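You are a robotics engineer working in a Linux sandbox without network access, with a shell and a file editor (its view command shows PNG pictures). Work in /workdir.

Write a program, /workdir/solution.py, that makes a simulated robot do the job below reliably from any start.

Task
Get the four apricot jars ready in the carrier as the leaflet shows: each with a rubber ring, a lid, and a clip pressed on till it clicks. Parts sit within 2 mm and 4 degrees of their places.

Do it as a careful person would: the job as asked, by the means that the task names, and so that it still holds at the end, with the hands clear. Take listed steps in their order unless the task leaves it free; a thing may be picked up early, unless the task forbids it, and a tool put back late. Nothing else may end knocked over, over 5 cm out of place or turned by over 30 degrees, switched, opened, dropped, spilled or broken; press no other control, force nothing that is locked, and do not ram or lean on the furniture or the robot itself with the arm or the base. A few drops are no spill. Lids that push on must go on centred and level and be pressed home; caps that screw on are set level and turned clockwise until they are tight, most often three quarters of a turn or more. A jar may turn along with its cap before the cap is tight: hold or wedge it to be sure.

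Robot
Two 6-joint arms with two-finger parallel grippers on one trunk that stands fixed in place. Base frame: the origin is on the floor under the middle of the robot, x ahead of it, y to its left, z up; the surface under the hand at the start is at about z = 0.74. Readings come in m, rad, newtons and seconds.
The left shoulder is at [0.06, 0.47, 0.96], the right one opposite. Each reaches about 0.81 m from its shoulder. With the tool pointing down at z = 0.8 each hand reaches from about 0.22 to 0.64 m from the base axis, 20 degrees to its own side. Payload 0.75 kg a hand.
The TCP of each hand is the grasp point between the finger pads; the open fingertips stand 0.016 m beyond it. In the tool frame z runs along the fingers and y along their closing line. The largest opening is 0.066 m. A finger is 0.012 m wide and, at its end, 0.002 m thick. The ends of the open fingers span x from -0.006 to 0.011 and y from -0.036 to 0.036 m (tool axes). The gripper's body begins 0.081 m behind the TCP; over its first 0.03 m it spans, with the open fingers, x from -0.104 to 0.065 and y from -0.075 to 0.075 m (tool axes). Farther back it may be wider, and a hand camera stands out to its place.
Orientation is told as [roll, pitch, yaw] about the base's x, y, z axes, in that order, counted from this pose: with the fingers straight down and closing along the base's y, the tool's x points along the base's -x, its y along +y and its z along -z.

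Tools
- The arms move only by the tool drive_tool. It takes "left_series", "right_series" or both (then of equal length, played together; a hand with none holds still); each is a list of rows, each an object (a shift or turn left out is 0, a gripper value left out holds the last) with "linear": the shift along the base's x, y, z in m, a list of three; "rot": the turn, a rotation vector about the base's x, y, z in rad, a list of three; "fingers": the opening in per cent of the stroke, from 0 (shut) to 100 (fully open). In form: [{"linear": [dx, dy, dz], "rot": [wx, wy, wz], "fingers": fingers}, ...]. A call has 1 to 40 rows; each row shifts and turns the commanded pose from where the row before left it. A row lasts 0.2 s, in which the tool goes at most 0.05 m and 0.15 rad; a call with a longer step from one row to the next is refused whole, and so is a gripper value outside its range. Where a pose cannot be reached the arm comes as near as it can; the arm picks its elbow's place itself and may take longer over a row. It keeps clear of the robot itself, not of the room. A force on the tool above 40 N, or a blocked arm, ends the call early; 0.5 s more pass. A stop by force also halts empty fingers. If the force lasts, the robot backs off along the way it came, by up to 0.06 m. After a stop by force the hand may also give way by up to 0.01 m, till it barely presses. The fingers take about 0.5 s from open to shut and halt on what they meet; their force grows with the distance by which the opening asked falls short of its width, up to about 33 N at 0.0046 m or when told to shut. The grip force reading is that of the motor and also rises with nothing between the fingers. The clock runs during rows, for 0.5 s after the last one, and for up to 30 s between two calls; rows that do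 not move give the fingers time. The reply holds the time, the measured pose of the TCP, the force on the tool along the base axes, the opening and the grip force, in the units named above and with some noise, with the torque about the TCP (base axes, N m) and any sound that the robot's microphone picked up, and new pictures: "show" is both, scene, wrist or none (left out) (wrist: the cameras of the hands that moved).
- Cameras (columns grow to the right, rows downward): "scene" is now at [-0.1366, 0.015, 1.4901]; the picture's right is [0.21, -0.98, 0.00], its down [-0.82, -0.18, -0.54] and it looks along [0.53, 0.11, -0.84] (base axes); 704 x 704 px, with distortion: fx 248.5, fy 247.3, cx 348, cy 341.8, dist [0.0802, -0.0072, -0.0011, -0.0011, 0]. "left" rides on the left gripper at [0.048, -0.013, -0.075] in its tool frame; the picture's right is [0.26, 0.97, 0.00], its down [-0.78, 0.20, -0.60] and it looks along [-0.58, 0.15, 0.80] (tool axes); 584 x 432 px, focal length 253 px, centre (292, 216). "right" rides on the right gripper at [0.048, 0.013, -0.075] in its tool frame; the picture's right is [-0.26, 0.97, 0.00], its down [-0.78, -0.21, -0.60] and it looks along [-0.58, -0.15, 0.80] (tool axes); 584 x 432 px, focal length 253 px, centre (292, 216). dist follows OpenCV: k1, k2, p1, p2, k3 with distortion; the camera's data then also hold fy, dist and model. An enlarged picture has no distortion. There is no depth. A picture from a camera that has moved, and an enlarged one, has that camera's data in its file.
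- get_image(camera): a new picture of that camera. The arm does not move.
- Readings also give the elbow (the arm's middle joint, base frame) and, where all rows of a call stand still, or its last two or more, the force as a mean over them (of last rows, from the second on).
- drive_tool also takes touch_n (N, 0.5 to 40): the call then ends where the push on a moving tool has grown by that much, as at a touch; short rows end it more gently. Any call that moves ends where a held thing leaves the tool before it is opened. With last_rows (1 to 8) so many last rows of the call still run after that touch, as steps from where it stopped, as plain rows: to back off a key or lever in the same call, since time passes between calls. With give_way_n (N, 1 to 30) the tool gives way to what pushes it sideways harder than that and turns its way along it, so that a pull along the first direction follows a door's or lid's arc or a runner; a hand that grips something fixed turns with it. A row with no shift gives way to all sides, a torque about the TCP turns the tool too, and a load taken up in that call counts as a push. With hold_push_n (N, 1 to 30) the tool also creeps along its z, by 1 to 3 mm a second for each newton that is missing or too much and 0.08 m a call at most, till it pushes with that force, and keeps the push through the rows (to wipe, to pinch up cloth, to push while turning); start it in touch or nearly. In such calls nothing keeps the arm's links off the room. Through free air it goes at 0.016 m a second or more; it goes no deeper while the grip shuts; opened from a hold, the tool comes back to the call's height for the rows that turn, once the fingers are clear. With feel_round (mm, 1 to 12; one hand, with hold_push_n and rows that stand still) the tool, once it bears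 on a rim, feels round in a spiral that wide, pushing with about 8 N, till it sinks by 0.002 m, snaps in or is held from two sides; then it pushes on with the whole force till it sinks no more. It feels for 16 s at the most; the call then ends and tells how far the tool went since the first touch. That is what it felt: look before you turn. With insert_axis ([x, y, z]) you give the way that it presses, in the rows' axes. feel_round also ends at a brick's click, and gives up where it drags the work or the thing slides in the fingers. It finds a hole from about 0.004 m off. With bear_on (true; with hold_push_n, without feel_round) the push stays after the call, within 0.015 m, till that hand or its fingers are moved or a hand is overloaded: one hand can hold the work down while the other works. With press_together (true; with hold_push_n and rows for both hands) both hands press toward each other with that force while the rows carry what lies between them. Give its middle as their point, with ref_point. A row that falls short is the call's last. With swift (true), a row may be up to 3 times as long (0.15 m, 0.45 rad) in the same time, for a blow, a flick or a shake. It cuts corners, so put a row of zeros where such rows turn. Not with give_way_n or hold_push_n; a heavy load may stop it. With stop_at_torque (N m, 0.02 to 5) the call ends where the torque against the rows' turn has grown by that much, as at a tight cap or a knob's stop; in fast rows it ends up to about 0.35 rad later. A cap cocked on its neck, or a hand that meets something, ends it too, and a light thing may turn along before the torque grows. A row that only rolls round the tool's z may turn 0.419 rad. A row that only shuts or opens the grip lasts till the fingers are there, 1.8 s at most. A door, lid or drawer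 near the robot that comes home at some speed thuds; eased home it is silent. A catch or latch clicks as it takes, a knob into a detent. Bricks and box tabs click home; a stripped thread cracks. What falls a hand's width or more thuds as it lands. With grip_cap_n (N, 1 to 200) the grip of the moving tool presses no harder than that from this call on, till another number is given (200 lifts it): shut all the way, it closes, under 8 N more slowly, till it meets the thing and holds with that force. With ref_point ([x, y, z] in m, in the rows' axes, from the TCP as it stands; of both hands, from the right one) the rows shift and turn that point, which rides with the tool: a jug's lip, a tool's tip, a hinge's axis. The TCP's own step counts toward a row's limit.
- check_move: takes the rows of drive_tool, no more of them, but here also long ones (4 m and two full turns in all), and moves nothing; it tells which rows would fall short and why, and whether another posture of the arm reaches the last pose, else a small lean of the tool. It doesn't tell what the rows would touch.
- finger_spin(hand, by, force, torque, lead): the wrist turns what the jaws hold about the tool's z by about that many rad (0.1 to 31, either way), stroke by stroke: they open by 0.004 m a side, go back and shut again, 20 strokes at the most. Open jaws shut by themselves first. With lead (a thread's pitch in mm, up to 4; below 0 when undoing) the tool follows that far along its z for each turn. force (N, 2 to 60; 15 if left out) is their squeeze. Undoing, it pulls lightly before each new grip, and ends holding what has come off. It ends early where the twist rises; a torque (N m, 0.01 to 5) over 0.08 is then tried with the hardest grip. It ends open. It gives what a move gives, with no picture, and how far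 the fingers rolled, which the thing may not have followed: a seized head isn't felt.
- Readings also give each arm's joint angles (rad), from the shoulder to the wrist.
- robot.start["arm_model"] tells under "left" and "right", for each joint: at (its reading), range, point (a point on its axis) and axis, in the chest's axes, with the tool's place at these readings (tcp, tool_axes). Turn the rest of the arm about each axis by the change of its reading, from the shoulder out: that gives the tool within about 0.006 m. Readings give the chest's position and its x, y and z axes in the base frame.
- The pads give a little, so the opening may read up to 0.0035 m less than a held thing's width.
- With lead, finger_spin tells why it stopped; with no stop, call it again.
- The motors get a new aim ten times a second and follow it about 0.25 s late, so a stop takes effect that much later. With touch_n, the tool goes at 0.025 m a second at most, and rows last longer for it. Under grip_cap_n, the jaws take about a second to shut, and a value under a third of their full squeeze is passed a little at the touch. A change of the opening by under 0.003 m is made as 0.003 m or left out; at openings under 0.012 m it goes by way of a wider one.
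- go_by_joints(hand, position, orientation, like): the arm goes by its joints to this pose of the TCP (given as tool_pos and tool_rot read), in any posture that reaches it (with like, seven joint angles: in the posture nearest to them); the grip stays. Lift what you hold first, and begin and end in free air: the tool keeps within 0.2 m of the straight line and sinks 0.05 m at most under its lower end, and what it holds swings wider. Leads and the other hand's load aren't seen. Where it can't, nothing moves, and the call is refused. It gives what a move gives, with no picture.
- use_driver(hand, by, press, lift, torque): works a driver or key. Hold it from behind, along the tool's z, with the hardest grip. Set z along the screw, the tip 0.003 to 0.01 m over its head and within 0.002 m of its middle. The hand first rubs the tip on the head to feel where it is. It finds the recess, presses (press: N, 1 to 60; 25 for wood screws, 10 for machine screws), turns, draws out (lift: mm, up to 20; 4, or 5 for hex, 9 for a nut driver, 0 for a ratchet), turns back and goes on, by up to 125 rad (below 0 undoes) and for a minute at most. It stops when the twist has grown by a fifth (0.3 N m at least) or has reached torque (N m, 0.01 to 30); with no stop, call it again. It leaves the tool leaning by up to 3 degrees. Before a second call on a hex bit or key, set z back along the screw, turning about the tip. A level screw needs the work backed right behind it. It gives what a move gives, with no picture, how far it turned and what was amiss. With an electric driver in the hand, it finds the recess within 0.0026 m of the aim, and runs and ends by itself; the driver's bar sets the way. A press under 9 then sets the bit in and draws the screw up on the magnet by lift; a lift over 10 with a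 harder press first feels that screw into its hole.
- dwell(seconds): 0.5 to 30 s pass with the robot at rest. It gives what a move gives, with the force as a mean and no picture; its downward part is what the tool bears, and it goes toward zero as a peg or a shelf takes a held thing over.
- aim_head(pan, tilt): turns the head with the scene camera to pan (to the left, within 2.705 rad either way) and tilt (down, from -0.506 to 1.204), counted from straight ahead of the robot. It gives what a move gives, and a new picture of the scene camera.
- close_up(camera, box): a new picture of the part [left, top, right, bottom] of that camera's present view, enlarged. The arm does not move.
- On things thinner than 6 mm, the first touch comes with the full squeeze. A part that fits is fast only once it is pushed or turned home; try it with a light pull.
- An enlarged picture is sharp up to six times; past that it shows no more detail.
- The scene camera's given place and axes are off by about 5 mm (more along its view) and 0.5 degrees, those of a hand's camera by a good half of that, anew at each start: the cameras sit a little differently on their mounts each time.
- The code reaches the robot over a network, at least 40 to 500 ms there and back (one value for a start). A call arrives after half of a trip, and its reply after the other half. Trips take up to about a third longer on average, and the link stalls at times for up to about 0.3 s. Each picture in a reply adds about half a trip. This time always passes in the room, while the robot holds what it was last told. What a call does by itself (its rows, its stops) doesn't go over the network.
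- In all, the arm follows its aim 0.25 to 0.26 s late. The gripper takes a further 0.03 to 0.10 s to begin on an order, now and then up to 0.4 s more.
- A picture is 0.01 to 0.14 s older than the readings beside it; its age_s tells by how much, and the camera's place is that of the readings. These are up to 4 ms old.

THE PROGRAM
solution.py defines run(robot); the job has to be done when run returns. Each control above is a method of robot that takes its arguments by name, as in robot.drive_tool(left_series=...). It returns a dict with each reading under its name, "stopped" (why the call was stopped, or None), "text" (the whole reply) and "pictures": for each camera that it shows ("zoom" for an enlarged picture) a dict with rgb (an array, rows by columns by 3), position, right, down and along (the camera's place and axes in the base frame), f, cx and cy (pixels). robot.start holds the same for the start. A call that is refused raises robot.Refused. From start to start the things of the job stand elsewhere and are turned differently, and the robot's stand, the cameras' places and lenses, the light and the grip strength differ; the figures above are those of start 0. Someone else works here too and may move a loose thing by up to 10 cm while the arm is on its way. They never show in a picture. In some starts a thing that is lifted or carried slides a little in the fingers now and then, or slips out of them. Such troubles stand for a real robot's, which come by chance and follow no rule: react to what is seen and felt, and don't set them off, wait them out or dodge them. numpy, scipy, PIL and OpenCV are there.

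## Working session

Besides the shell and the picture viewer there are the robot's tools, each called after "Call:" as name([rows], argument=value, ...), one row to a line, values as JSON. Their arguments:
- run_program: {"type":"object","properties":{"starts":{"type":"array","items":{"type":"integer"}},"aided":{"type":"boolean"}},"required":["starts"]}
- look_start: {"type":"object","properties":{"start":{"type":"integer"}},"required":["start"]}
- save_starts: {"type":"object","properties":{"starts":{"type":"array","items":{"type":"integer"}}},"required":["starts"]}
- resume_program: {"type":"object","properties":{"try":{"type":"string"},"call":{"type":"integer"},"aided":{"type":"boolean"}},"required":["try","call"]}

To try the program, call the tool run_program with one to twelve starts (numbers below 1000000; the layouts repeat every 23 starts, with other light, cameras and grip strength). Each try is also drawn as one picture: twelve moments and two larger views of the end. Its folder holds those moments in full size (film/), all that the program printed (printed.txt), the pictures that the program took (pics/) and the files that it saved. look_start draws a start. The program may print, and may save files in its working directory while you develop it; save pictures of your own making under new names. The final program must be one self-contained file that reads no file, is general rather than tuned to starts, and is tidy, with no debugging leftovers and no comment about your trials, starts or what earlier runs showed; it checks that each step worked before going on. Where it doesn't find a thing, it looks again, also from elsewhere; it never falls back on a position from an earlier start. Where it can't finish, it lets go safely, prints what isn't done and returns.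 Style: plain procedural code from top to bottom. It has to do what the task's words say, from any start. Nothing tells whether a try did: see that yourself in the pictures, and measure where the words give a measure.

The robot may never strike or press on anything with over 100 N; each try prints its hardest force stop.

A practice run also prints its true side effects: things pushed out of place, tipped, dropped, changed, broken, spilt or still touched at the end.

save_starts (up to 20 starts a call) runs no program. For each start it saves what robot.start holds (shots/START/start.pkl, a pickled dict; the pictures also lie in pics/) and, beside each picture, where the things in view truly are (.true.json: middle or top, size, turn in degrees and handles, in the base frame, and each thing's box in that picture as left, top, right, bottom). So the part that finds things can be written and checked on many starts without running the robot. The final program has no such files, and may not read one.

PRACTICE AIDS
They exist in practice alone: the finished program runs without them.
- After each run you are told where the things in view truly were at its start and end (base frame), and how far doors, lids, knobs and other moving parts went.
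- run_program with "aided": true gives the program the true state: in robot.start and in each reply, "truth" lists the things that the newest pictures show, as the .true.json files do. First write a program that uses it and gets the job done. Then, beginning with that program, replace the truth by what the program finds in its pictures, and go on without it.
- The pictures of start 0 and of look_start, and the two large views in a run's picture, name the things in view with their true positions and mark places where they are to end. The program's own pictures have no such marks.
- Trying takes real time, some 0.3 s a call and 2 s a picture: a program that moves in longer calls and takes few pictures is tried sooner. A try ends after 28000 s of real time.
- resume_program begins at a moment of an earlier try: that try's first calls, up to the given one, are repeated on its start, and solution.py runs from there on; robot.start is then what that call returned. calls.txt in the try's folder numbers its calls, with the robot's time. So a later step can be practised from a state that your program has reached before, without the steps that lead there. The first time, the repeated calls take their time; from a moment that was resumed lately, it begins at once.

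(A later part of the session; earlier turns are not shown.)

```bash
cd /workdir; ls; ls src dev runs; wc -l src/*.py dev/*.py; cat src/a_head.py src/b_arm.py src/c_motion.py
```

```text
dev
pics
runs
shots
solution.py
src
start0
dev:
CAL.pkl
D.pkl
G.pkl
base0.py
c1.py
c2.py
c3.py
c4.py
c5.py
devlog.py
e1.py
e2.py
e3.py
e4.py
e5.py
e6.py
edge0.py
jl.py
k1.py
kin0.py
m1.py
mk.sh
mont.py
poses_009_start0.pkl
poses_009_start16.pkl
poses_all.pkl
tools.py
x1.py

runs:
003_start0
004_start19
005_start0
006_start0
007_start0
008_start0
009_start0
009_start16
010_start0
011_start0
011_start19

src:
a_head.py
b_arm.py
c_motion.py
d_pictures.py
e_shapes.py
f_calib.py
   78 src/a_head.py
   79 src/b_arm.py
   88 src/c_motion.py
  213 src/d_pictures.py
   33 src/e_shapes.py
  157 src/f_calib.py
  105 dev/base0.py
   14 dev/c1.py
   44 dev/c2.py
   21 dev/c3.py
   34 dev/c4.py
   15 dev/c5.py
   37 dev/devlog.py
   21 dev/e1.py
   21 dev/e2.py
   10 dev/e3.py
   14 dev/e4.py
   33 dev/e5.py
   18 dev/e6.py
  104 dev/edge0.py
   11 dev/jl.py
   23 dev/k1.py
   20 dev/kin0.py
   24 dev/m1.py
   13 dev/mont.py
   25 dev/tools.py
    7 dev/x1.py
 1262 total
"""Gets four apricot jars ready in their carrier: jars, then rings, lids and clips.

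The board under the carrier is found in the scene camera, and both arms are calibrated against it
with their own cameras. Each part is then found, measured from close by, carried (by way of the
table where one grip cannot do it), set in its place and checked there.

Lengths are in metres and angles in radians. A pose is a 4 x 4 matrix, and most helpers take stacks
of poses. The dict `s` carries the robot and all that is known about the scene.
"""
import cv2
import numpy as np
from scipy.spatial.transform import Rotation

X, Y, Z = np.eye(3)
DEG = np.pi / 180
HANDS = ("left", "right")


# ---------------------------------------------------------------- geometry

def unit(v):
    return v / np.linalg.norm(v, axis=-1, keepdims=True)


def shift(x=0.0, y=0.0, z=0.0):
    x, y, z = np.broadcast_arrays(x, y, z)
    pose = np.tile(np.eye(4), x.shape + (1, 1))
    pose[..., :3, 3] = np.stack([x, y, z], -1)
    return pose


def spin(axis, angle):
    """The turn about coordinate axis 0, 1 or 2."""
    i, j = (axis + 1) % 3, (axis + 2) % 3
    pose = np.tile(np.eye(4), np.shape(angle) + (1, 1))
    pose[..., i, i] = pose[..., j, j] = np.cos(angle)
    pose[..., j, i] = np.sin(angle)
    pose[..., i, j] = -np.sin(angle)
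    return pose


def pose_of(six):
    """The pose for a shift and a rotation vector."""
    pose = shift(*six[:3])
    pose[:3, :3] = Rotation.from_rotvec(six[3:]).as_matrix()
    return pose


def nudged(pose, six):
    """The pose shifted, and turned about its own origin, along the outer axes."""
    out = pose.copy()
    out[:3, 3] += six[:3]
    out[:3, :3] = Rotation.from_rotvec(six[3:]).as_matrix() @ pose[:3, :3]
    return out


def gap(start, end):
    """The nudge that takes one pose to another."""
    return np.r_[end[:3, 3] - start[:3, 3], Rotation.from_matrix(end[:3, :3] @ start[:3, :3].T).as_rotvec()]


def inv(pose):
    return np.linalg.inv(pose)


def carry(pose, points):
    return points @ np.swapaxes(pose[..., :3, :3], -1, -2) + pose[..., None, :3, 3]


def grid(*axes):
    """Every combination of the values, as one flat array for each axis."""
    return [a.ravel() for a in np.meshgrid(*axes, indexing="ij")]


def jacobian(function, x, step=1e-5):
    value = function(x)
    return value, np.stack([(function(x + step * e) - value) / step for e in np.eye(len(x))], -1)


# ---------------------------------------------------------------- the arms

SHOULDER = {"left": np.array([0.06, 0.47, 0.96]), "right": np.array([0.06, -0.47, 0.96])}
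JOINT_SIGNS = {"left": np.array([-1, 1, 1, -1, 1, -1]), "right": np.ones(6)}
UPPER_ARM, ELBOW_OFFSET, FOREARM, HAND_LENGTH = 0.3, 0.05955, 0.3, 0.1997
JOINT_LOW = np.array([-2.0, -1.5, 0.42, -2.8, 0.28, -2.95])
JOINT_HIGH = np.array([2.0, 1.15, 2.75, 2.8, 1.95, 2.95])
DOWN = spin(1, np.pi)
STROKE = 0.066

# An arm's errors: joint offsets, the camera's mount and the arm's foot, with their likely sizes.
ERROR_SIZES = np.r_[[0.02] * 3, [0.04] * 3, [0.003] * 3, [0.005] * 3, [0.01] * 3, [0.012] * 3]


def links(hand, q):
    """Poses of the forearm (at the elbow) and of the tool for joint angles q."""
    q = np.moveaxis(q, -1, 0)
    upper = shift(*SHOULDER[hand]) @ spin(2, q[0]) @ spin(1, q[1])
    fore = upper @ shift(ELBOW_OFFSET, 0, UPPER_ARM) @ spin(1, q[2] - np.pi / 2)
    wrist = fore @ shift(FOREARM) @ spin(0, q[3]) @ spin(1, q[4]) @ spin(0, q[5])
    return fore, wrist @ shift(HAND_LENGTH) @ spin(1, np.pi / 2)


def solve_joints(hand, tool):
    """Joint angles, elbow up and wrist bent forward, that put the tool at a pose."""
    wrist = tool[..., :3, 3] - HAND_LENGTH * tool[..., :3, 2] - SHOULDER[hand]
    upper, span = np.hypot(ELBOW_OFFSET, UPPER_ARM), np.linalg.norm(wrist, axis=-1)
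    waist = np.arctan2(wrist[..., 1], wrist[..., 0])
    rise = np.arcsin(wrist[..., 2] / span) + np.arccos(
        np.clip((upper ** 2 + span ** 2 - FOREARM ** 2) / (2 * upper * span), -1, 1))
    bend = np.arccos(np.clip((span ** 2 - upper ** 2 - FOREARM ** 2) / (2 * upper * FOREARM), -1, 1))
    shoulder = np.arctan2(UPPER_ARM, ELBOW_OFFSET) - rise
    m = spin(1, rise - bend) @ spin(2, -waist) @ tool @ spin(1, -np.pi / 2)
    return np.stack([waist, shoulder, bend - rise - shoulder + np.pi / 2, np.arctan2(m[..., 1, 0], -m[..., 2, 0]),
                     np.arccos(np.clip(m[..., 0, 0], -1, 1)), np.arctan2(m[..., 0, 1], m[..., 0, 2])], -1)


def joint_room(q):
    """How far the nearest joint is from the end of its useful range; negative outside."""
    return np.minimum(q - JOINT_LOW, JOINT_HIGH - q).min(-1)


def foot(hand, errors):
    return shift(*SHOULDER[hand]) @ pose_of(errors[12:]) @ shift(*-SHOULDER[hand])


def tool_at(arm, q, errors=None):
    """Where the tool truly is when the motors read q."""
    errors = arm["errors"] if errors is None else errors
    return foot(arm["hand"], errors) @ links(arm["hand"], q + errors[:6])[1]


def joints_for(arm, tool):
    """What the motors must read for the tool to be truly at a pose."""
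    return solve_joints(arm["hand"], inv(foot(arm["hand"], arm["errors"])) @ tool) - arm["errors"][:6]


def mount(arm, errors=None):
    """The camera's true pose in the tool's frame."""
    return nudged(arm["mount"], (arm["errors"] if errors is None else errors)[6:12])


def leaning(point, azimuth, tilt, roll=0.0):
    """Tool poses at a point, with the fingers leaning from straight down toward an azimuth."""
    return shift(*point) @ spin(2, azimuth) @ spin(1, -tilt) @ DOWN @ spin(2, roll)


def bearing(hand, point):
    return np.arctan2(point[1] - SHOULDER[hand][1], point[0] - SHOULDER[hand][0])


def new_arm(start, hand):
    model = start["arm_model"][hand]
    tool = shift(*(np.array(model["tcp"]) + [0, 0, SHOULDER[hand][2]]))
    tool[:3, :3] = Rotation.from_matrix(np.transpose(model["tool_axes"])).as_matrix()
    return {"hand": hand, "mount": inv(tool) @ stated_pose(start["pictures"][hand]), "errors": np.zeros(18),
            "sightings": [], "load": None, "trim": np.zeros((2, 6))}


# ---------------------------------------------------------------- motion

# How far each joint gives under the arm's weight (per metre of lever), and how far it sticks.
SAG = np.array([0.0, 0.045, 0.02, 0.02, 0.02, 0.0])
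STICK = np.array([0.003, 0.014, 0.005, 0.003, 0.004, 0.003])


def command(s, name, **arguments):
    """Calls the robot and takes its readings over."""
    reply = getattr(s["robot"], name)(**arguments)
    take_readings(s, reply)
    return reply


def take_readings(s, reply):
    """The joint readings are coarse, so they are sharpened with the reading of the tool's place."""
    for hand in HANDS:
        if hand + "_tool_pos" in reply:
            q = np.delete(reply[hand + "_joint angles"], 2) * JOINT_SIGNS[hand]
            place, slope = jacobian(lambda x: links(hand, x)[1][:3, 3], q)
            miss = np.array(reply[hand + "_tool_pos"]) - place
            s[hand].update(q=q + slope.T @ np.linalg.solve(slope @ slope.T + 0.03 * np.eye(3), miss),
                           opening=reply[hand + "_opening"], force=np.array(reply[hand + "_wrist_force"]))


def tool_now(arm):
    return tool_at(arm, arm["q"])


def sag(hand, q):
    """How far the joints lie beyond their aims under the arm's weight, friction aside."""
    def height(x):
        fore, tool = links(hand, x)
        return 0.45 * (fore @ shift(0.15))[2, 3] + 0.55 * (tool @ shift(0, 0, -0.12))[2, 3]
    return -SAG * jacobian(height, q)[1] * 1.5


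def rows_along(hand, aims, pace):
    """Rows that take the commanded pose through joint aims, on straight lines in joint space."""
    rows = []
    for start, end in zip(aims, aims[1:]):
        count = max(1, int(np.ceil(np.abs(end - start).max() / (0.16 * pace))))
        while True:
            poses = links(hand, np.linspace(start, end, count + 1))[1]
            steps = np.array([gap(a, b) for a, b in zip(poses, poses[1:])])
            over = max(np.linalg.norm(steps[:, :3], axis=1).max() / (0.045 * pace),
                       np.linalg.norm(steps[:, 3:], axis=1).max() / (0.145 * min(1, 1.5 * pace)))
            if over <= 1:
                break
            count = int(np.ceil(count * over))
        rows += [{"linear": step[:3].tolist(), "rot": step[3:].tolist()} for step in steps]
    return rows


def drive(s, arm, aims, pace=1.0, fingers=None, rest=0, **options):
    """Sends joint aims as rows. After a stop or a shortfall the commanded pose is no longer known."""
    rows = rows_along(arm["hand"], [arm["aim"], *aims], pace) + [{"linear": [0, 0, 0]}] * rest
    if fingers is not None:
        rows[0] = dict(rows[0], fingers=float(np.clip(100 * fingers / STROKE, 0, 100)))
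    arm["aim"] = aims[-1]
    for first in range(0, len(rows), 40):
        reply = command(s, "drive_tool", **{arm["hand"] + "_series": rows[first:first + 40]}, **options)
        if reply["stopped"] or "out of reach" in reply["text"]:
            arm["lost"] = True
            arm["aim"] = arm["q"] - sag(arm["hand"], arm["q"])
            break
    return reply


def set_aim(s, arm, aim):
    """Goes to a joint aim in free air by the joints, which makes the commanded pose known."""
    tool = links(arm["hand"], aim)[1]
    command(s, "go_by_joints", hand=arm["hand"], position=tool[:3, 3].tolist(),
            orientation=Rotation.from_matrix((tool @ DOWN)[:3, :3]).as_euler("xyz").tolist(),
            like=np.insert(aim * JOINT_SIGNS[arm["hand"]], 2, 0).tolist())
    arm.update(aim=aim, lost=False)


def move(s, arm, path, pace=1.0, **options):
    """Moves through joint readings, aiming off for sag and for friction."""
    aims, before = [], arm["q"]
    for q in path:
        way = np.clip((q - before) / 0.0015, -1, 1)
        aims.append(q - sag(arm["hand"], q) + way * STICK)
        before = q
    return drive(s, arm, aims, pace, **options)
```

```bash
cd /workdir; cat src/d_pictures.py src/e_shapes.py
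```

```text
# ---------------------------------------------------------------- pictures and outlines
#
# An outline is an array with a row for each edge point: place (0:3), direction of the edge (3:6), a
# direction across it (6:9), the mix of red, green and blue that grows that way (9:12; all zero where
# any change counts) and whether it can be seen (12).

LIGHTER = np.array([1, 1, 1]) / 3
WARMER = np.array([0.5, 0, -0.5])
REDDER = np.array([0.5, -0.5, 0])
COOLER = np.array([0, 0.5, 0.5])
ANY = np.zeros(3)


def stated_pose(picture):
    pose = shift(*picture["position"])
    pose[:3, :3] = Rotation.from_matrix(np.transpose([picture[k] for k in ("right", "down", "along")])).as_matrix()
    return pose


def new_view(picture, pose):
    rgb = np.asarray(picture["rgb"], np.float32)
    return {"pose": pose, "f": picture["f"], "centre": np.array([picture["cx"], picture["cy"]]),
            "dist": picture.get("dist"), "image": cv2.GaussianBlur(rgb, (0, 0), 0.7),
            "size": np.array(rgb.shape[1::-1]), "hidden": np.zeros(rgb.shape[:2], np.uint8)}


def project(view, points):
    local = (points - view["pose"][:3, 3]) @ view["pose"][:3, :3]
    flat = local[..., :2] / np.maximum(local[..., 2:], 1e-3)
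    if view["dist"] is not None:
        r2 = (flat ** 2).sum(-1, keepdims=True)
        flat = flat * (1 + view["dist"][0] * r2 + view["dist"][1] * r2 ** 2)
    return view["f"] * flat + view["centre"]


def sample(image, pixels, smooth=cv2.INTER_LINEAR):
    """The image at a two-dimensional array of pixel places."""
    return cv2.remap(image, (pixels - 0.5).astype(np.float32), None, smooth, borderMode=cv2.BORDER_REPLICATE)


def hide(view, points, margin=3):
    """Marks what a convex body covers in a view."""
    hull = cv2.convexHull(np.clip(project(view, points), -9000, 9000).astype(np.int32))
    cv2.fillConvexPoly(view["hidden"], hull, 1)
    cv2.polylines(view["hidden"], [hull], True, 1, 2 * margin + 1)


def edge_rows(points, along, across, mix, seen=True):
    rows = np.empty((len(points), 13))
    rows[:, :3], rows[:, 3:6], rows[:, 6:9], rows[:, 9:12], rows[:, 12] = points, along, across, mix, seen
    return rows


def line_edge(start, end, across, mix, step, seen=True):
    start, end = np.array(start), np.array(end)
    count = max(2, round(np.linalg.norm(end - start) / step))
    points = start + (np.arange(count)[:, None] + 0.5) / count * (end - start)
    return edge_rows(points, unit(end - start), across, mix, seen)


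def spokes(count):
    angle = np.arange(count) * 2 * np.pi / count
    return np.c_[np.cos(angle), np.sin(angle), np.zeros(count)]


def circle_edge(radius, height, mix, count=40, seen=True):
    """A circle about the z axis; the mix grows outward."""
    out = spokes(count)
    return edge_rows(radius * out + np.multiply.outer(height, Z), np.cross(Z, out), out, mix, seen)


def box_edges(centre, half, eye, mix):
    """The silhouette of a box; the mix grows outward."""
    edges, axes = [], np.eye(3)
    for k, a, b in zip(*grid(range(3), (-1, 1), (-1, 1))):
        i, j = (k + 1) % 3, (k + 2) % 3
        middle = centre + a * half[i] * axes[i] + b * half[j] * axes[j]
        reach = (half[k] - 0.002) * axes[k]
        if ((eye - middle)[i] * a > 0) != ((eye - middle)[j] * b > 0):
            edges.append(line_edge(middle - reach, middle + reach, a * axes[i] + b * axes[j], mix, 0.005))
    return edges


def placed(outline, pose):
    out = np.broadcast_to(outline, pose.shape[:-2] + outline.shape).copy()
    turn = np.swapaxes(pose[..., :3, :3], -1, -2)
    out[..., :3] = carry(pose, outline[:, :3])
    out[..., 3:6], out[..., 6:9] = outline[:, 3:6] @ turn, outline[:, 6:9] @ turn
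    return out


def outline_in(view, shape, pose):
    """A shape's outline in its own frame, as the view sees it at a pose."""
    outline = shape((inv(pose) @ view["pose"])[:3, 3])
    return outline[outline[:, 12] > 0]


def trace(view, edges):
    """Pixel places and pixel normals of edge points, and which of them the view shows."""
    at = project(view, edges[..., :3])
    along = project(view, edges[..., :3] + 1e-4 * edges[..., 3:6]) - at
    across = project(view, edges[..., :3] + 1e-4 * edges[..., 6:9]) - at
    normal = unit(along[..., ::-1] * [-1, 1] + 1e-12)
    normal *= np.sign((normal * across).sum(-1, keepdims=True))
    pixel = np.clip(at, 0, view["size"] - 1).astype(int)
    shown = ((at > 3) & (at < view["size"] - 3)).all(-1) & (view["hidden"][pixel[..., 1], pixel[..., 0]] == 0)
    return at, normal, shown


def response(slope, mix):
    """How strongly a change of colour across an edge agrees with the expected one."""
    return np.where(mix.any(-1), (slope * mix).sum(-1), 0.8 * np.sqrt((slope ** 2).mean(-1)))


def match_edges(view, edges, reach):
    """For each shown edge point the best picture edge within reach (pixels) along its normal."""
    at, normal, shown = trace(view, edges)
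    index = np.flatnonzero(shown)
    if not len(index):
        return index, at[index], normal[index], 0
    at, normal, offsets = at[index], normal[index], np.arange(-reach - 1, reach + 1.01, 0.5)
    line = at[:, None] + offsets[:, None] * normal[:, None]
    side = 1.2 * normal[:, None, ::-1] * [-1, 1]
    profile = sum(sample(view["image"], line + k * side, cv2.INTER_CUBIC) for k in (-1, 0, 1)) / 3
    slope = (profile[:, 2:] - profile[:, :-2]) / (profile.mean(1, keepdims=True) + 10)
    strength = response(slope, edges[index, None, 9:12])
    before, middle, after = strength[:, :-2], strength[:, 1:-1], strength[:, 2:]
    peak = (middle >= before) & (middle > after) & (middle > 0.02)
    score = np.sqrt(np.abs(middle)) * peak * np.exp(-0.5 * (offsets[2:-2] / reach) ** 2)
    best = np.arange(len(index)), score.argmax(1)
    fine = 0.25 * (before - after)[best] / np.minimum((before - 2 * middle + after)[best], -1e-9)
    found = at + (offsets[2:-2][best[1]] + fine)[:, None] * normal
    good = score[best] > 0
    return index[good], found[good], normal[good], len(index)


def fit_pose(views, shape, pose, spread, reaches, prior=None):
    """Fits a shape's pose to the edges in the views.

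    `spread` is how far the pose may be from `prior` (shift and turn, along the outer axes). Gives the
    pose, its information matrix, and the share and the number of edge points that lie on an edge.
    """
    prior = pose if prior is None else prior
    hold = np.diag(1 / np.square(spread))
    for reach in reaches:
        misses, slopes, shown = [], [], 0
        for view in views:
            edges = placed(outline_in(view, shape, pose), pose)
            index, found, normal, count = match_edges(view, edges, reach)
            points, shown = edges[index, :3], shown + count
            at = project(view, points)
            pull = np.stack([((project(view, points + 1e-5 * e) - at) * normal).sum(1) / 1e-5 for e in np.eye(3)], 1)
            misses.append(((at - found) * normal).sum(1))
            slopes.append(np.c_[pull, np.cross(points - pose[:3, 3], pull)])
        miss, slope, step = np.concatenate(misses), np.vstack(slopes), np.zeros(6)
        for width in np.maximum(0.7, 0.7 * reach * 0.8 ** np.arange(6)):
            weight = 2 / (1 + ((miss + slope @ step) / width) ** 2) ** 2
            information = slope.T @ (weight[:, None] * slope)
            step = -np.linalg.solve(information + hold, slope.T @ (weight * miss) + hold @ gap(prior, pose))
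        pose = nudged(pose, step)
    hits = int((np.abs(miss + slope @ step) < 0.9).sum())
    return pose, information, hits / max(shown, 1), hits


def score_poses(view, outline, poses, blur, cap=0.05):
    """How well an outline lies on the picture's edges at each of many poses."""
    if blur not in view:
        soft = cv2.GaussianBlur(np.log(view["image"] + 10), (0, 0), blur)
        view[blur] = np.stack([cv2.Sobel(soft, cv2.CV_32F, *d) / 8 for d in ((1, 0), (0, 1))], 2)
    scores = []
    for part in np.array_split(poses, 1 + len(poses) * len(outline) // 100000):
        at, normal, shown = trace(view, placed(outline, part))
        pixel = np.clip(at, 0, view["size"] - 1).astype(int)
        slopes = view[blur][pixel[..., 1], pixel[..., 0]]
        slope = slopes[..., 0, :] * normal[..., :1] + slopes[..., 1, :] * normal[..., 1:]
        scores.append((np.clip(response(slope, outline[:, 9:12]) / cap, 0, 1) * shown).mean(1))
    return np.concatenate(scores)


def zoom_box(view, points):
    """The part of a view, of the view's own shape, that just holds some points."""
    pixels = project(view, points)
    half = view["size"] / 2 * np.clip((np.ptp(pixels, axis=0) / view["size"]).max(), 1 / 6, 1)
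    middle = np.clip((pixels.min(0) + pixels.max(0)) / 2, half, view["size"] - half)
    return np.clip(np.r_[middle - half, middle + half], 0, np.tile(view["size"], 2)).tolist()


def around(point, radius):
    return point + radius * np.vstack([np.eye(3), -np.eye(3)])


def scene_view(s, points):
    """An enlarged picture from the scene camera that holds some points."""
    picture = command(s, "close_up", camera="scene", box=zoom_box(s["scene"], points))["pictures"]["zoom"]
    return new_view(picture, s["scene"]["pose"])


def hand_view(s, arm, points=None):
    """A picture from a hand's camera, enlarged to hold some points if they are given."""
    hand = arm["hand"]
    if points is None:
        picture = command(s, "get_image", camera=hand)["pictures"][hand]
    else:
        box = zoom_box(dict(arm["lens"], pose=tool_now(arm) @ mount(arm)), points)
        picture = command(s, "close_up", camera=hand, box=box)["pictures"]["zoom"]
    arm["q"] = solve_joints(hand, stated_pose(picture) @ inv(arm["mount"]))
    view = new_view(picture, tool_now(arm) @ mount(arm))
    view.update(q=arm["q"], tool=tool_now(arm))
    for finger in finger_corners(arm["opening"]):
        hide(view, carry(view["tool"], finger), round(view["f"] / 80))
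    return view


# ---------------------------------------------------------------- the shapes of things

# The board's frame has its origin on the mat, under the middle of the carrier.
MAT_NEAR, MAT_FAR, MAT_SIDE = -0.1068, 0.1363, 0.3717
POCKETS = [np.array([x, y, 0]) for x in (0.045, -0.045) for y in (-0.045, 0.045)]
POCKET_INNER, POCKET_OUTER, POCKET_TOP = 0.0321, 0.0351, 0.0295
BLOCK_HALF = np.array([0.0083, 0.0193, 0.0114])
BLOCKS = [np.array([x, y, BLOCK_HALF[2]]) for x, y in ((-0.085, 0.16), (-0.085, 0.235), (-0.085, 0.31), (-0.06, -0.165))]
RAIL_HALF = np.array([0.0295, 0.0038, 0.0046])
RAILS = [np.array([x, y + side, RAIL_HALF[2]])
         for x in (0.033, 0.105) for y in (-0.165, -0.24) for side in (-0.016, 0.016)]


def board_shape(eye):
    corners = [(MAT_NEAR, -MAT_SIDE, 0), (MAT_NEAR, MAT_SIDE, 0), (MAT_FAR, MAT_SIDE, 0), (MAT_FAR, -MAT_SIDE, 0)]
    edges = [line_edge(a, b, out, WARMER, 0.007)
             for a, b, out in zip(corners, corners[1:] + corners[:1], (-X, Y, X, -Y))]
    for pocket in POCKETS:
        rim = np.vstack([circle_edge(POCKET_INNER, POCKET_TOP, LIGHTER), circle_edge(POCKET_OUTER, POCKET_TOP, -LIGHTER)])
        edges.append(placed(rim, shift(*pocket)))
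    for centres, half in ((BLOCKS, BLOCK_HALF), (RAILS, RAIL_HALF)):
        for centre in centres:
            edges += box_edges(centre, half, eye, COOLER)
    return np.vstack(edges)


def finger_corners(opening):
    """Corners of the two fingers in the tool's frame."""
    sections = [(0.016, -0.006, 0.007, 0.002), (-0.045, -0.028, 0.028, 0.018), (-0.06, -0.028, 0.028, 0.022)]
    return [np.array([[x, side * (opening / 2 + y), z] for z, low, high, thick in sections
                      for x in (low, high) for y in (0, thick)]) for side in (-1, 1)]
```

```bash
cd /workdir; cat src/f_calib.py dev/devlog.py dev/x1.py dev/mk.sh
```

```text
# ---------------------------------------------------------------- finding the board, calibrating the arms

TABLE_GUESS = 0.74
BOARD_THICKNESS = 0.009


def plan_view(view, frame, low, high, cell):
    """A view laid flat onto the xy plane of a frame: the picture and the place of each of its cells."""
    x, y = np.meshgrid(np.arange(low[0], high[0], cell), np.arange(low[1], high[1], cell), indexing="ij")
    places = carry(frame, np.stack([x, y, 0 * x], -1))
    return sample(view["image"], project(view, places)), places


def park_joints(hand):
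    side = np.sign(SHOULDER[hand][1])
    return solve_joints(hand, leaning([0.26, 0.53 * side, 1.08], 0.3 * side, 0.15))


def turn_head(s, point):
    way = point - s["scene"]["pose"][:3, 3]
    reply = command(s, "aim_head", pan=float(np.arctan2(way[1], way[0])),
                    tilt=float(np.arctan2(-way[2], np.hypot(*way[:2]))))
    s["scene"] = new_view(reply["pictures"]["scene"], stated_pose(reply["pictures"]["scene"]))


def carrier_guess(s):
    """The middle of the dark green patch of the carrier's size that lies within the arms' reach."""
    flat, places = plan_view(s["scene"], shift(0, 0, TABLE_GUESS + 0.02), (0.25, -0.5), (0.8, 0.5), 0.004)
    red, green, blue = np.moveaxis(np.log(flat + 5), -1, 0)
    greenness = cv2.blur(np.clip(green - 0.75 * red - 0.25 * blue, 0, 0.4), (45, 45))
    return places[np.unravel_index(greenness.argmax(), greenness.shape)]


def find_board(s):
    """Finds the board, and corrects the scene camera so that the board lies level in it."""
    for aim in ([0.55, 0, TABLE_GUESS], [0.55, 0.25, TABLE_GUESS], [0.55, -0.25, TABLE_GUESS]):
        turn_head(s, np.array(aim))
        guess = carrier_guess(s)
        guess[2] = TABLE_GUESS + BOARD_THICKNESS
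        view = scene_view(s, around(guess, 0.44))
        board = shift(*guess)
        for step, turn, blur in ((0.007, 3 * DEG, 3.0), (0.002, 0.7 * DEG, 1.5)):
            x, y, yaw = grid(*[np.arange(-7, 8) * size for size in (step, step, turn)])
            poses = board @ shift(x, y) @ spin(2, yaw)
            board = poses[score_poses(view, outline_in(view, board_shape, board)[::3], poses, blur).argmax()]
        views = [view] + [scene_view(s, around(carry(board, y * Y)[0], 0.2)) for y in (-0.26, 0, 0.26)]
        spread = [0.01] * 3 + [0.02] * 3
        board = fit_pose(views[:1], board_shape, board, spread, (5, 4, 3, 2))[0]
        board, _, share, _ = fit_pose(views[1:], board_shape, board, spread, (4, 3, 2, 1.5, 1.5))
        if share > 0.4:
            s["board"] = shift(*board[:3, 3]) @ spin(2, np.arctan2(board[1, 0], board[0, 0]))
            s["scene"]["pose"] = s["board"] @ inv(board) @ s["scene"]["pose"]
            return True
    return False


def sight_board(s, view, spread, reaches):
    """The camera's true pose by the board in a hand's view, with its weights; None if unclear."""
    board, information, share, hits = fit_pose([view], board_shape, view.get("board", s["board"]), spread, reaches,
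                                               s["board"])
    if share < 0.35 or hits < 80:
        return None
    covariance = 3 * np.linalg.inv(information + np.diag(1 / np.square(spread)))
    weights = np.linalg.cholesky(np.linalg.inv(covariance + np.diag([0.0002 ** 2] * 3 + [0.0005 ** 2] * 3))).T
    return {"q": view["q"], "board": inv(view["pose"]) @ board, "weights": weights}


def search_board(s, view):
    """Turns a hand's view until the board's outline lies on the picture."""
    outline, board = outline_in(view, board_shape, s["board"])[::3], s["board"]
    for step, count, blur in ((1.0 * DEG, 7, 2.5), (0.35 * DEG, 3, 1.2)):
        steps = np.arange(-count, count + 1) * step
        a, b, c = grid(steps, steps, 2 * steps[np.abs(steps) < 4 * step])
        poses = view["pose"] @ spin(0, a) @ spin(1, b) @ spin(2, c) @ inv(view["pose"]) @ board
        board = poses[score_poses(view, outline, poses, blur).argmax()]
    view["board"] = board


def fit_errors(s, arm):
    """Fits the arm's errors to all its sightings of the board; gives each sighting's misfit."""
    q = np.array([sighting["q"] for sighting in arm["sightings"]])

    def misfits(errors):
        cameras = tool_at(arm, q, errors) @ mount(arm, errors)
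        return np.concatenate([sighting["weights"] @ gap(s["board"], camera @ sighting["board"])
                               for sighting, camera in zip(arm["sightings"], cameras)])

    for width in (30, 10, 4, 2, 2):
        miss, slope = jacobian(misfits, arm["errors"])
        sizes = np.sqrt((miss.reshape(-1, 6) ** 2).mean(1))
        weight = np.repeat(1 / (1 + (sizes / max(width, np.median(sizes))) ** 2) ** 2, 6)
        arm["errors"] = arm["errors"] - np.linalg.solve(
            slope.T @ (weight[:, None] * slope) + np.diag(ERROR_SIZES ** -2),
            slope.T @ (weight * miss) + arm["errors"] / ERROR_SIZES ** 2)
    return sizes


def calibration_postures(s, arm, count):
    """Postures, as unlike each other as may be, from which the hand's camera sees the board well."""
    side = np.sign(SHOULDER[arm["hand"]][1])
    along, swing, tilt, roll, distance = grid((0.0, 0.1, 0.2), np.arange(-75, 76, 25) * DEG, np.arange(-15, 50, 15) * DEG,
                                              np.arange(0, 360, 30) * DEG, (0.22, 0.28))
    targets = carry(s["board"], np.c_[0 * along - 0.03, side * along, 0 * along])
    tools = leaning(targets.T, bearing(arm["hand"], targets.T) + swing, tilt, roll)
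    gaze = (tools @ arm["mount"])[:, :3, :3] @ unit(np.array([0, -0.35, 1]))
    tools[:, :3, 3] -= gaze * distance[:, None] + tools[:, :3, :3] @ arm["mount"][:3, 3]
    q = solve_joints(arm["hand"], tools)
    corners = carry(inv(s["board"]) @ tools, np.array([[0, 0, 0.02], [-0.11, 0, -0.1], [0.07, 0, -0.08]]))
    q = q[(joint_room(q) > 0.05) & (gaze[:, 2] < -0.65) & (np.abs(q[:, 3]) < 1.8)
          & (corners[..., 2].min(1) > 0.145) & (corners[..., 0].max(1) < 0.06)]
    scaled, chosen = q * [3, 2, 2, 1.5, 1.5, 0.8], [np.abs(q - np.median(q, axis=0)).sum(1).argmin()]
    while len(chosen) < count:
        chosen.append(np.linalg.norm(scaled[:, None] - scaled[chosen], axis=2).min(1).argmax())
    return sorted(q[chosen], key=lambda posture: posture[5])


def calibrate(s, arm):
    """Looks at the board from many postures and fits the arm's errors to what is seen."""
    views = []
    for q in calibration_postures(s, arm, 14):
        travel(s, arm, q, rest=2)
        view = hand_view(s, arm)
        search_board(s, view)
        sighting = sight_board(s, view, [0.01] * 3 + [0.1] * 3, (6, 5, 4, 3, 2, 1.5))
        arm["sightings"] += [sighting] if sighting else []
        views.append(view)
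    if len(arm["sightings"]) < 5:
        return False
    for reaches in ((3, 2, 1.5), (1.5, 1.5)):
        fit_errors(s, arm)
        for view in views:
            view.update(pose=tool_at(arm, view["q"]) @ mount(arm), board=s["board"])
        arm["sightings"] = [x for x in (sight_board(s, view, [0.01] * 3 + [0.05] * 3, reaches) for view in views) if x]
    sizes = fit_errors(s, arm)
    note("calibrated", arm["hand"], np.round(sizes, 1), np.round(arm["errors"] * 1000, 1))
    return (sizes < 3).sum() >= 8


def travel(s, arm, q, **options):
    middle = (arm["q"] + q) / 2
    path = [q] if tool_at(arm, middle)[2, 3] > 0.93 else [middle - [0, 0.2, 0, 0, 0, 0], q]
    return move(s, arm, path, **options)


def begin(robot):
    s = {"robot": robot}
    for hand in HANDS:
        s[hand] = new_arm(robot.start, hand)
        s[hand]["lens"] = new_view(robot.start["pictures"][hand], np.eye(4))
    s["scene"] = new_view(robot.start["pictures"]["scene"], stated_pose(robot.start["pictures"]["scene"]))
    take_readings(s, robot.start)
    for hand in HANDS:
        set_aim(s, s[hand], s[hand]["q"] - sag(hand, s[hand]["q"]))
        move(s, s[hand], [park_joints(hand)])
    return s


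# ================================================================ development only
import pickle, time, os, sys, traceback
np.set_printoptions(precision=4, suppress=True, linewidth=170)
LOG = []; VIEWS = []; DEV = {"n": 0, "t0": time.time()}
def note(*a): print("[%d]" % DEV["n"], *a, flush=True)
_command = command
def command(s, name, **kw):
    r = _command(s, name, **kw); DEV["n"] += 1
    d = {k: v for k, v in r.items() if k != "pictures"}
    d.update(call=name, kw=kw, n=DEV["n"], aim={h: np.array(s[h].get("aim", np.zeros(6))) for h in HANDS}, q={h: s[h]["q"].copy() for h in HANDS},
             load={h: s[h]["load"] and s[h]["load"].get("kind") for h in HANDS}, npics=len(r.get("pictures") or {}), lost={h: s[h].get("lost") for h in HANDS})
    LOG.append(d)
    if r.get("truth"): s["truth"] = r["truth"]
    if r.get("stopped"): note("STOPPED", r["stopped"])
    for line in r["text"].split("\n"):
        if "reach" in line or "sound" in line or "click" in line or "thud" in line: note("TEXT", line)
    return r
_new_view = new_view
def new_view(picture, pose):
    v = _new_view(picture, pose); v["call"] = DEV["n"]; VIEWS.append(v); return v
def strip(x):
    if isinstance(x, dict): return {k: strip(v) for k, v in x.items() if k not in ("robot", "image") and not isinstance(k, float)}
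    if isinstance(x, list): return [strip(v) for v in x]
    return x
def snapshot(s, name=None):
    pickle.dump(strip(s), open(name or "state_%d.pkl" % DEV["n"], "wb"))
def finish():
    pickle.dump(LOG, open("log.pkl", "wb"))
    pickle.dump([{k: (np.packbits(x) if k == "hidden" else x) for k, x in strip(v).items()} for v in VIEWS], open("views.pkl", "wb"))
    print("calls", DEV["n"], "pictures", sum(d["npics"] for d in LOG), "real %.0f s" % (time.time() - DEV["t0"]), "cpu %.0f s" % time.process_time())
def restore(robot, path):
    s = pickle.load(open(path, "rb")); s["robot"] = robot; return s
def run(robot):
    try: experiment(robot)
    except Exception: traceback.print_exc(file=sys.stdout)
    finally: finish()
def experiment(robot):
    s = begin(robot)
    print(find_board(s), s["board"][:3, 3], np.degrees(np.arctan2(s["board"][1, 0], s["board"][0, 0])))
    for hand in HANDS:
        print(calibrate(s, s[hand]))
        travel(s, s[hand], park_joints(hand))
    snapshot(s)
#!/bin/bash
cd /workdir; cat src/[a-z]_*.py dev/devlog.py "${@/#/dev/}" > solution.py; python3 -m py_compile solution.py && rm -rf __pycache__
```

View /workdir/start0/pics/000_scene.png

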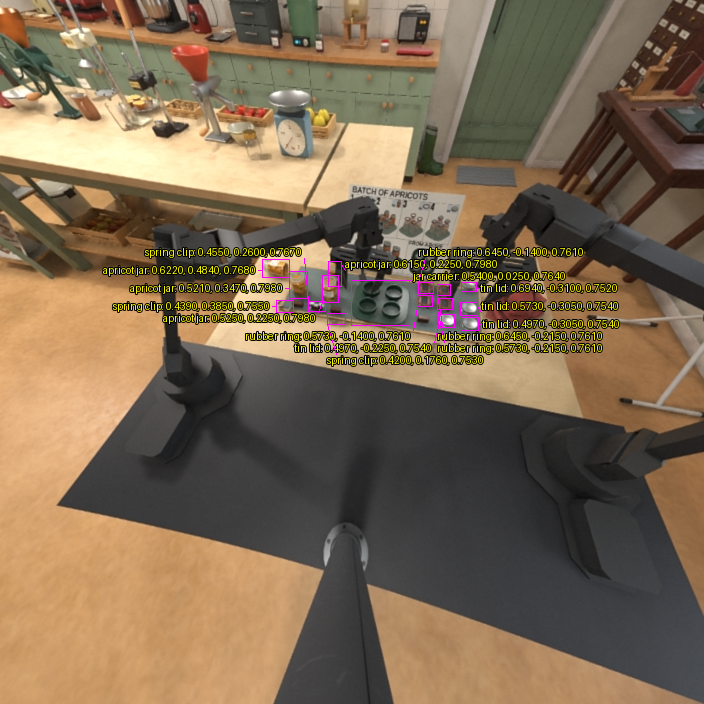

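```bash
cd /workdir; ls runs/011_start0 runs/011_start0/pics | head -60; cat shots/0/pics/*scene*.true.json | head -c 3000; cat dev/tools.py dev/mont.py
```

```text
runs/011_start0:
calls.txt
film
film.png
log.pkl
pics
printed.txt
solution.py
state_67.pkl
views.pkl

runs/011_start0/pics:
000_left.json
000_left.png
000_right.json
000_right.png
000_scene.json
000_scene.png
006_scene.json
006_scene.png
007_zoom.json
007_zoom.png
008_zoom.json
008_zoom.png
009_zoom.json
009_zoom.png
010_zoom.json
010_zoom.png
013_left.json
013_left.png
015_left.json
015_left.png
018_left.json
018_left.png
020_left.json
020_left.png
022_left.json
022_left.png
025_left.json
025_left.png
027_left.json
027_left.png
030_left.json
030_left.png
032_left.json
032_left.png
035_left.json
035_left.png
037_left.json
037_left.png
040_left.json
040_left.png
042_left.json
042_left.png
044_left.json
044_left.png
050_right.json
050_right.png
052_right.json
052_right.png
{"time_s": 0.0, "things": [{"name": "jar carrier", "centre": [0.54, 0.025, 0.764], "size": [0.216, 0.216, 0.03], "yaw": -90.0, "tilt": 0, "foot_top_z": [0.749, 0.779], "box": [351, 280, 409, 325]}, {"name": "apricot jar", "centre": [0.615, 0.225, 0.798], "size": [0.058, 0.058, 0.098], "yaw": -90.0, "tilt": 0, "foot_top_z": [0.749, 0.847], "box": [328, 261, 341, 286]}, {"name": "rubber ring", "centre": [0.645, -0.14, 0.761], "size": [0.055, 0.055, 0.004], "yaw": -90.0, "tilt": 0, "foot_top_z": [0.759, 0.763], "box": [418, 282, 433, 293]}, {"name": "tin lid", "centre": [0.694, -0.31, 0.752], "size": [0.054, 0.054, 0.011], "yaw": 29.0, "tilt": 15, "foot_top_z": [0.738, 0.767], "box": [461, 282, 476, 291]}, {"name": "apricot jar", "centre": [0.622, 0.484, 0.768], "size": [0.058, 0.058, 0.098], "yaw": -4.0, "tilt": 90, "foot_top_z": [0.734, 0.803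], "box": [262, 259, 289, 277]}, {"name": "rubber ring", "centre": [0.645, -0.215, 0.761], "size": [0.055, 0.055, 0.004], "yaw": -90.0, "tilt": 0, "foot_top_z": [0.759, 0.763], "box": [437, 284, 450, 295]}, {"name": "tin lid", "centre": [0.573, -0.305, 0.754], "size": [0.054, 0.054, 0.011], "yaw": -90.0, "tilt": 0, "foot_top_z": [0.749, 0.76], "box": [460, 302, 477, 315]}, {"name": "apricot jar", "centre": [0.525, 0.225, 0.798], "size": [0.058, 0.058, 0.098], "yaw": -90.0, "tilt": 0, "foot_top_z": [0.749, 0.847], "box": [322, 275, 338, 302]}, {"name": "rubber ring", "centre": [0.573, -0.14, 0.761], "size": [0.055, 0.055, 0.004], "yaw": -90.0, "tilt": 0, "foot_top_z": [0.759, 0.763], "box": [417, 295, 432, 306]}, {"name": "tin lid", "centre": [0.497, -0.305, 0.754], "size": [0.054, 0.054, 0.011], "yaw": -90.0, "tilt": 0, "foot_top_z": [0.749, 0.76], "box": [461, 317, 478, 330]}, {"name": "apricot jar", "centre": [0.521, 0.347, 0.798], "size": [0.058, 0.058, 0.098], "yaw": -167.0, "tilt": 0, "foot_top_z": [0.749, 0.847], "box": [289, 271, 307, 298]}, {"name": "rubber ring", "centre": [0.573, -0.215, 0.761], "size": [0.055, 0.055, 0.004], "yaw": -90.0, "tilt": 0, "foot_top_z": [0.759, 0.763], "box": [437, 298, 452, 309]}, {"name": "tin lid", "centre": [0.497, -0.225, 0.754], "size": [0.054, 0.054, 0.011], "yaw": -90.0, "tilt": 0, "foot_top_z": [0.749, 0.76], "box": [438, 314, 454, 327]}, {"name": "spring clip", "centre": [0.42, 0.176, 0.753], "size": [0.062, 0.012, 0.03], "yaw": -91.0, "tilt": 123, "foot_top_z": [0.74, 0.766], "box": [327, 313, 345, 324]}, {"name": "spring clip", "centre": [0.455, 0.26, 0.767], "size": [0.062, 0.012, 0.03], "yaw": -90.0, "tilt": 0, "foot_top_z": [0.752, 0.782], "box": [308, 301, 325, 311]}, {"name": "spring clip", "centre": [0.439, 0.385, 0.755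], "size": [0.062, 0.012, 0.03], "yaw": -113.0, "tilt": 90, "foot_top_z": [0.749, 0.761], "box": [276, 300, 293, 312]}]}import sys,json,glob,pickle,os
import numpy as np, cv2
from PIL import Image
from base0 import *
from mont import mont
def load(f):
    c=json.load(open(f.replace('.png','.json')))
    for k in ('position','right','down','along','dist'):
        if k in c: c[k]=np.array(c[k],float)
    c['rgb']=np.array(Image.open(f).convert('RGB'));c['file']=f
    return c
def back(c,u,z):
    u=np.asarray(u,float);d=((u[...,:1]-c['cx'])/c['f'])*c['right']+((u[...,1:]-c['cy'])/c['f'])*c['down']+c['along']
    return c['position']+d*((z-c['position'][2])/d[...,2:])
def crop(c,box,s,grid=10):
    im=c['rgb'] if isinstance(c,dict) else c
    x0,y0,x1,y1=box;o=cv2.resize(im[y0:y1,x0:x1],None,fx=s,fy=s,interpolation=cv2.INTER_CUBIC)
    if grid:
        for x in range(-(-x0//grid)*grid,x1,grid):
            X=int((x-x0+.5)*s);cv2.line(o,(X,0),(X,6),(255,255,0));
            if x%(2*grid)==0:cv2.putText(o,str(x),(X-10,18),0,.35,(255,255,0))
        for y in range(-(-y0//grid)*grid,y1,grid):
            Y=int((y-y0+.5)*s);cv2.line(o,(0,Y),(6,Y),(255,255,0))
            if y%(2*grid)==0:cv2.putText(o,str(y),(8,Y+4),0,.35,(255,255,0))
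    return o
import sys
from PIL import Image, ImageDraw
def mont(files,out='/tmp/a.png',cols=3,w=470,label=True):
    ims=[Image.open(f).convert('RGB') if isinstance(f,str) else Image.fromarray(f) for f in files]
    ims=[i.resize((w,int(i.size[1]*w/i.size[0])),Image.LANCZOS) for i in ims]
    hs=[max(i.size[1] for i in ims[k:k+cols]) for k in range(0,len(ims),cols)]
    W=Image.new('RGB',(w*min(cols,len(ims)),sum(hs)));D=ImageDraw.Draw(W)
    for k,i in enumerate(ims):
        xy=((k%cols)*w,sum(hs[:k//cols]));W.paste(i,xy)
        if label: D.text((xy[0]+3,xy[1]+2),files[k].split('/')[-1] if isinstance(files[k],str) else str(k),fill=(255,255,0))
    W.save(out)
if __name__=='__main__':
    mont(sys.argv[3:],cols=int(sys.argv[1]),w=int(sys.argv[2]))
```

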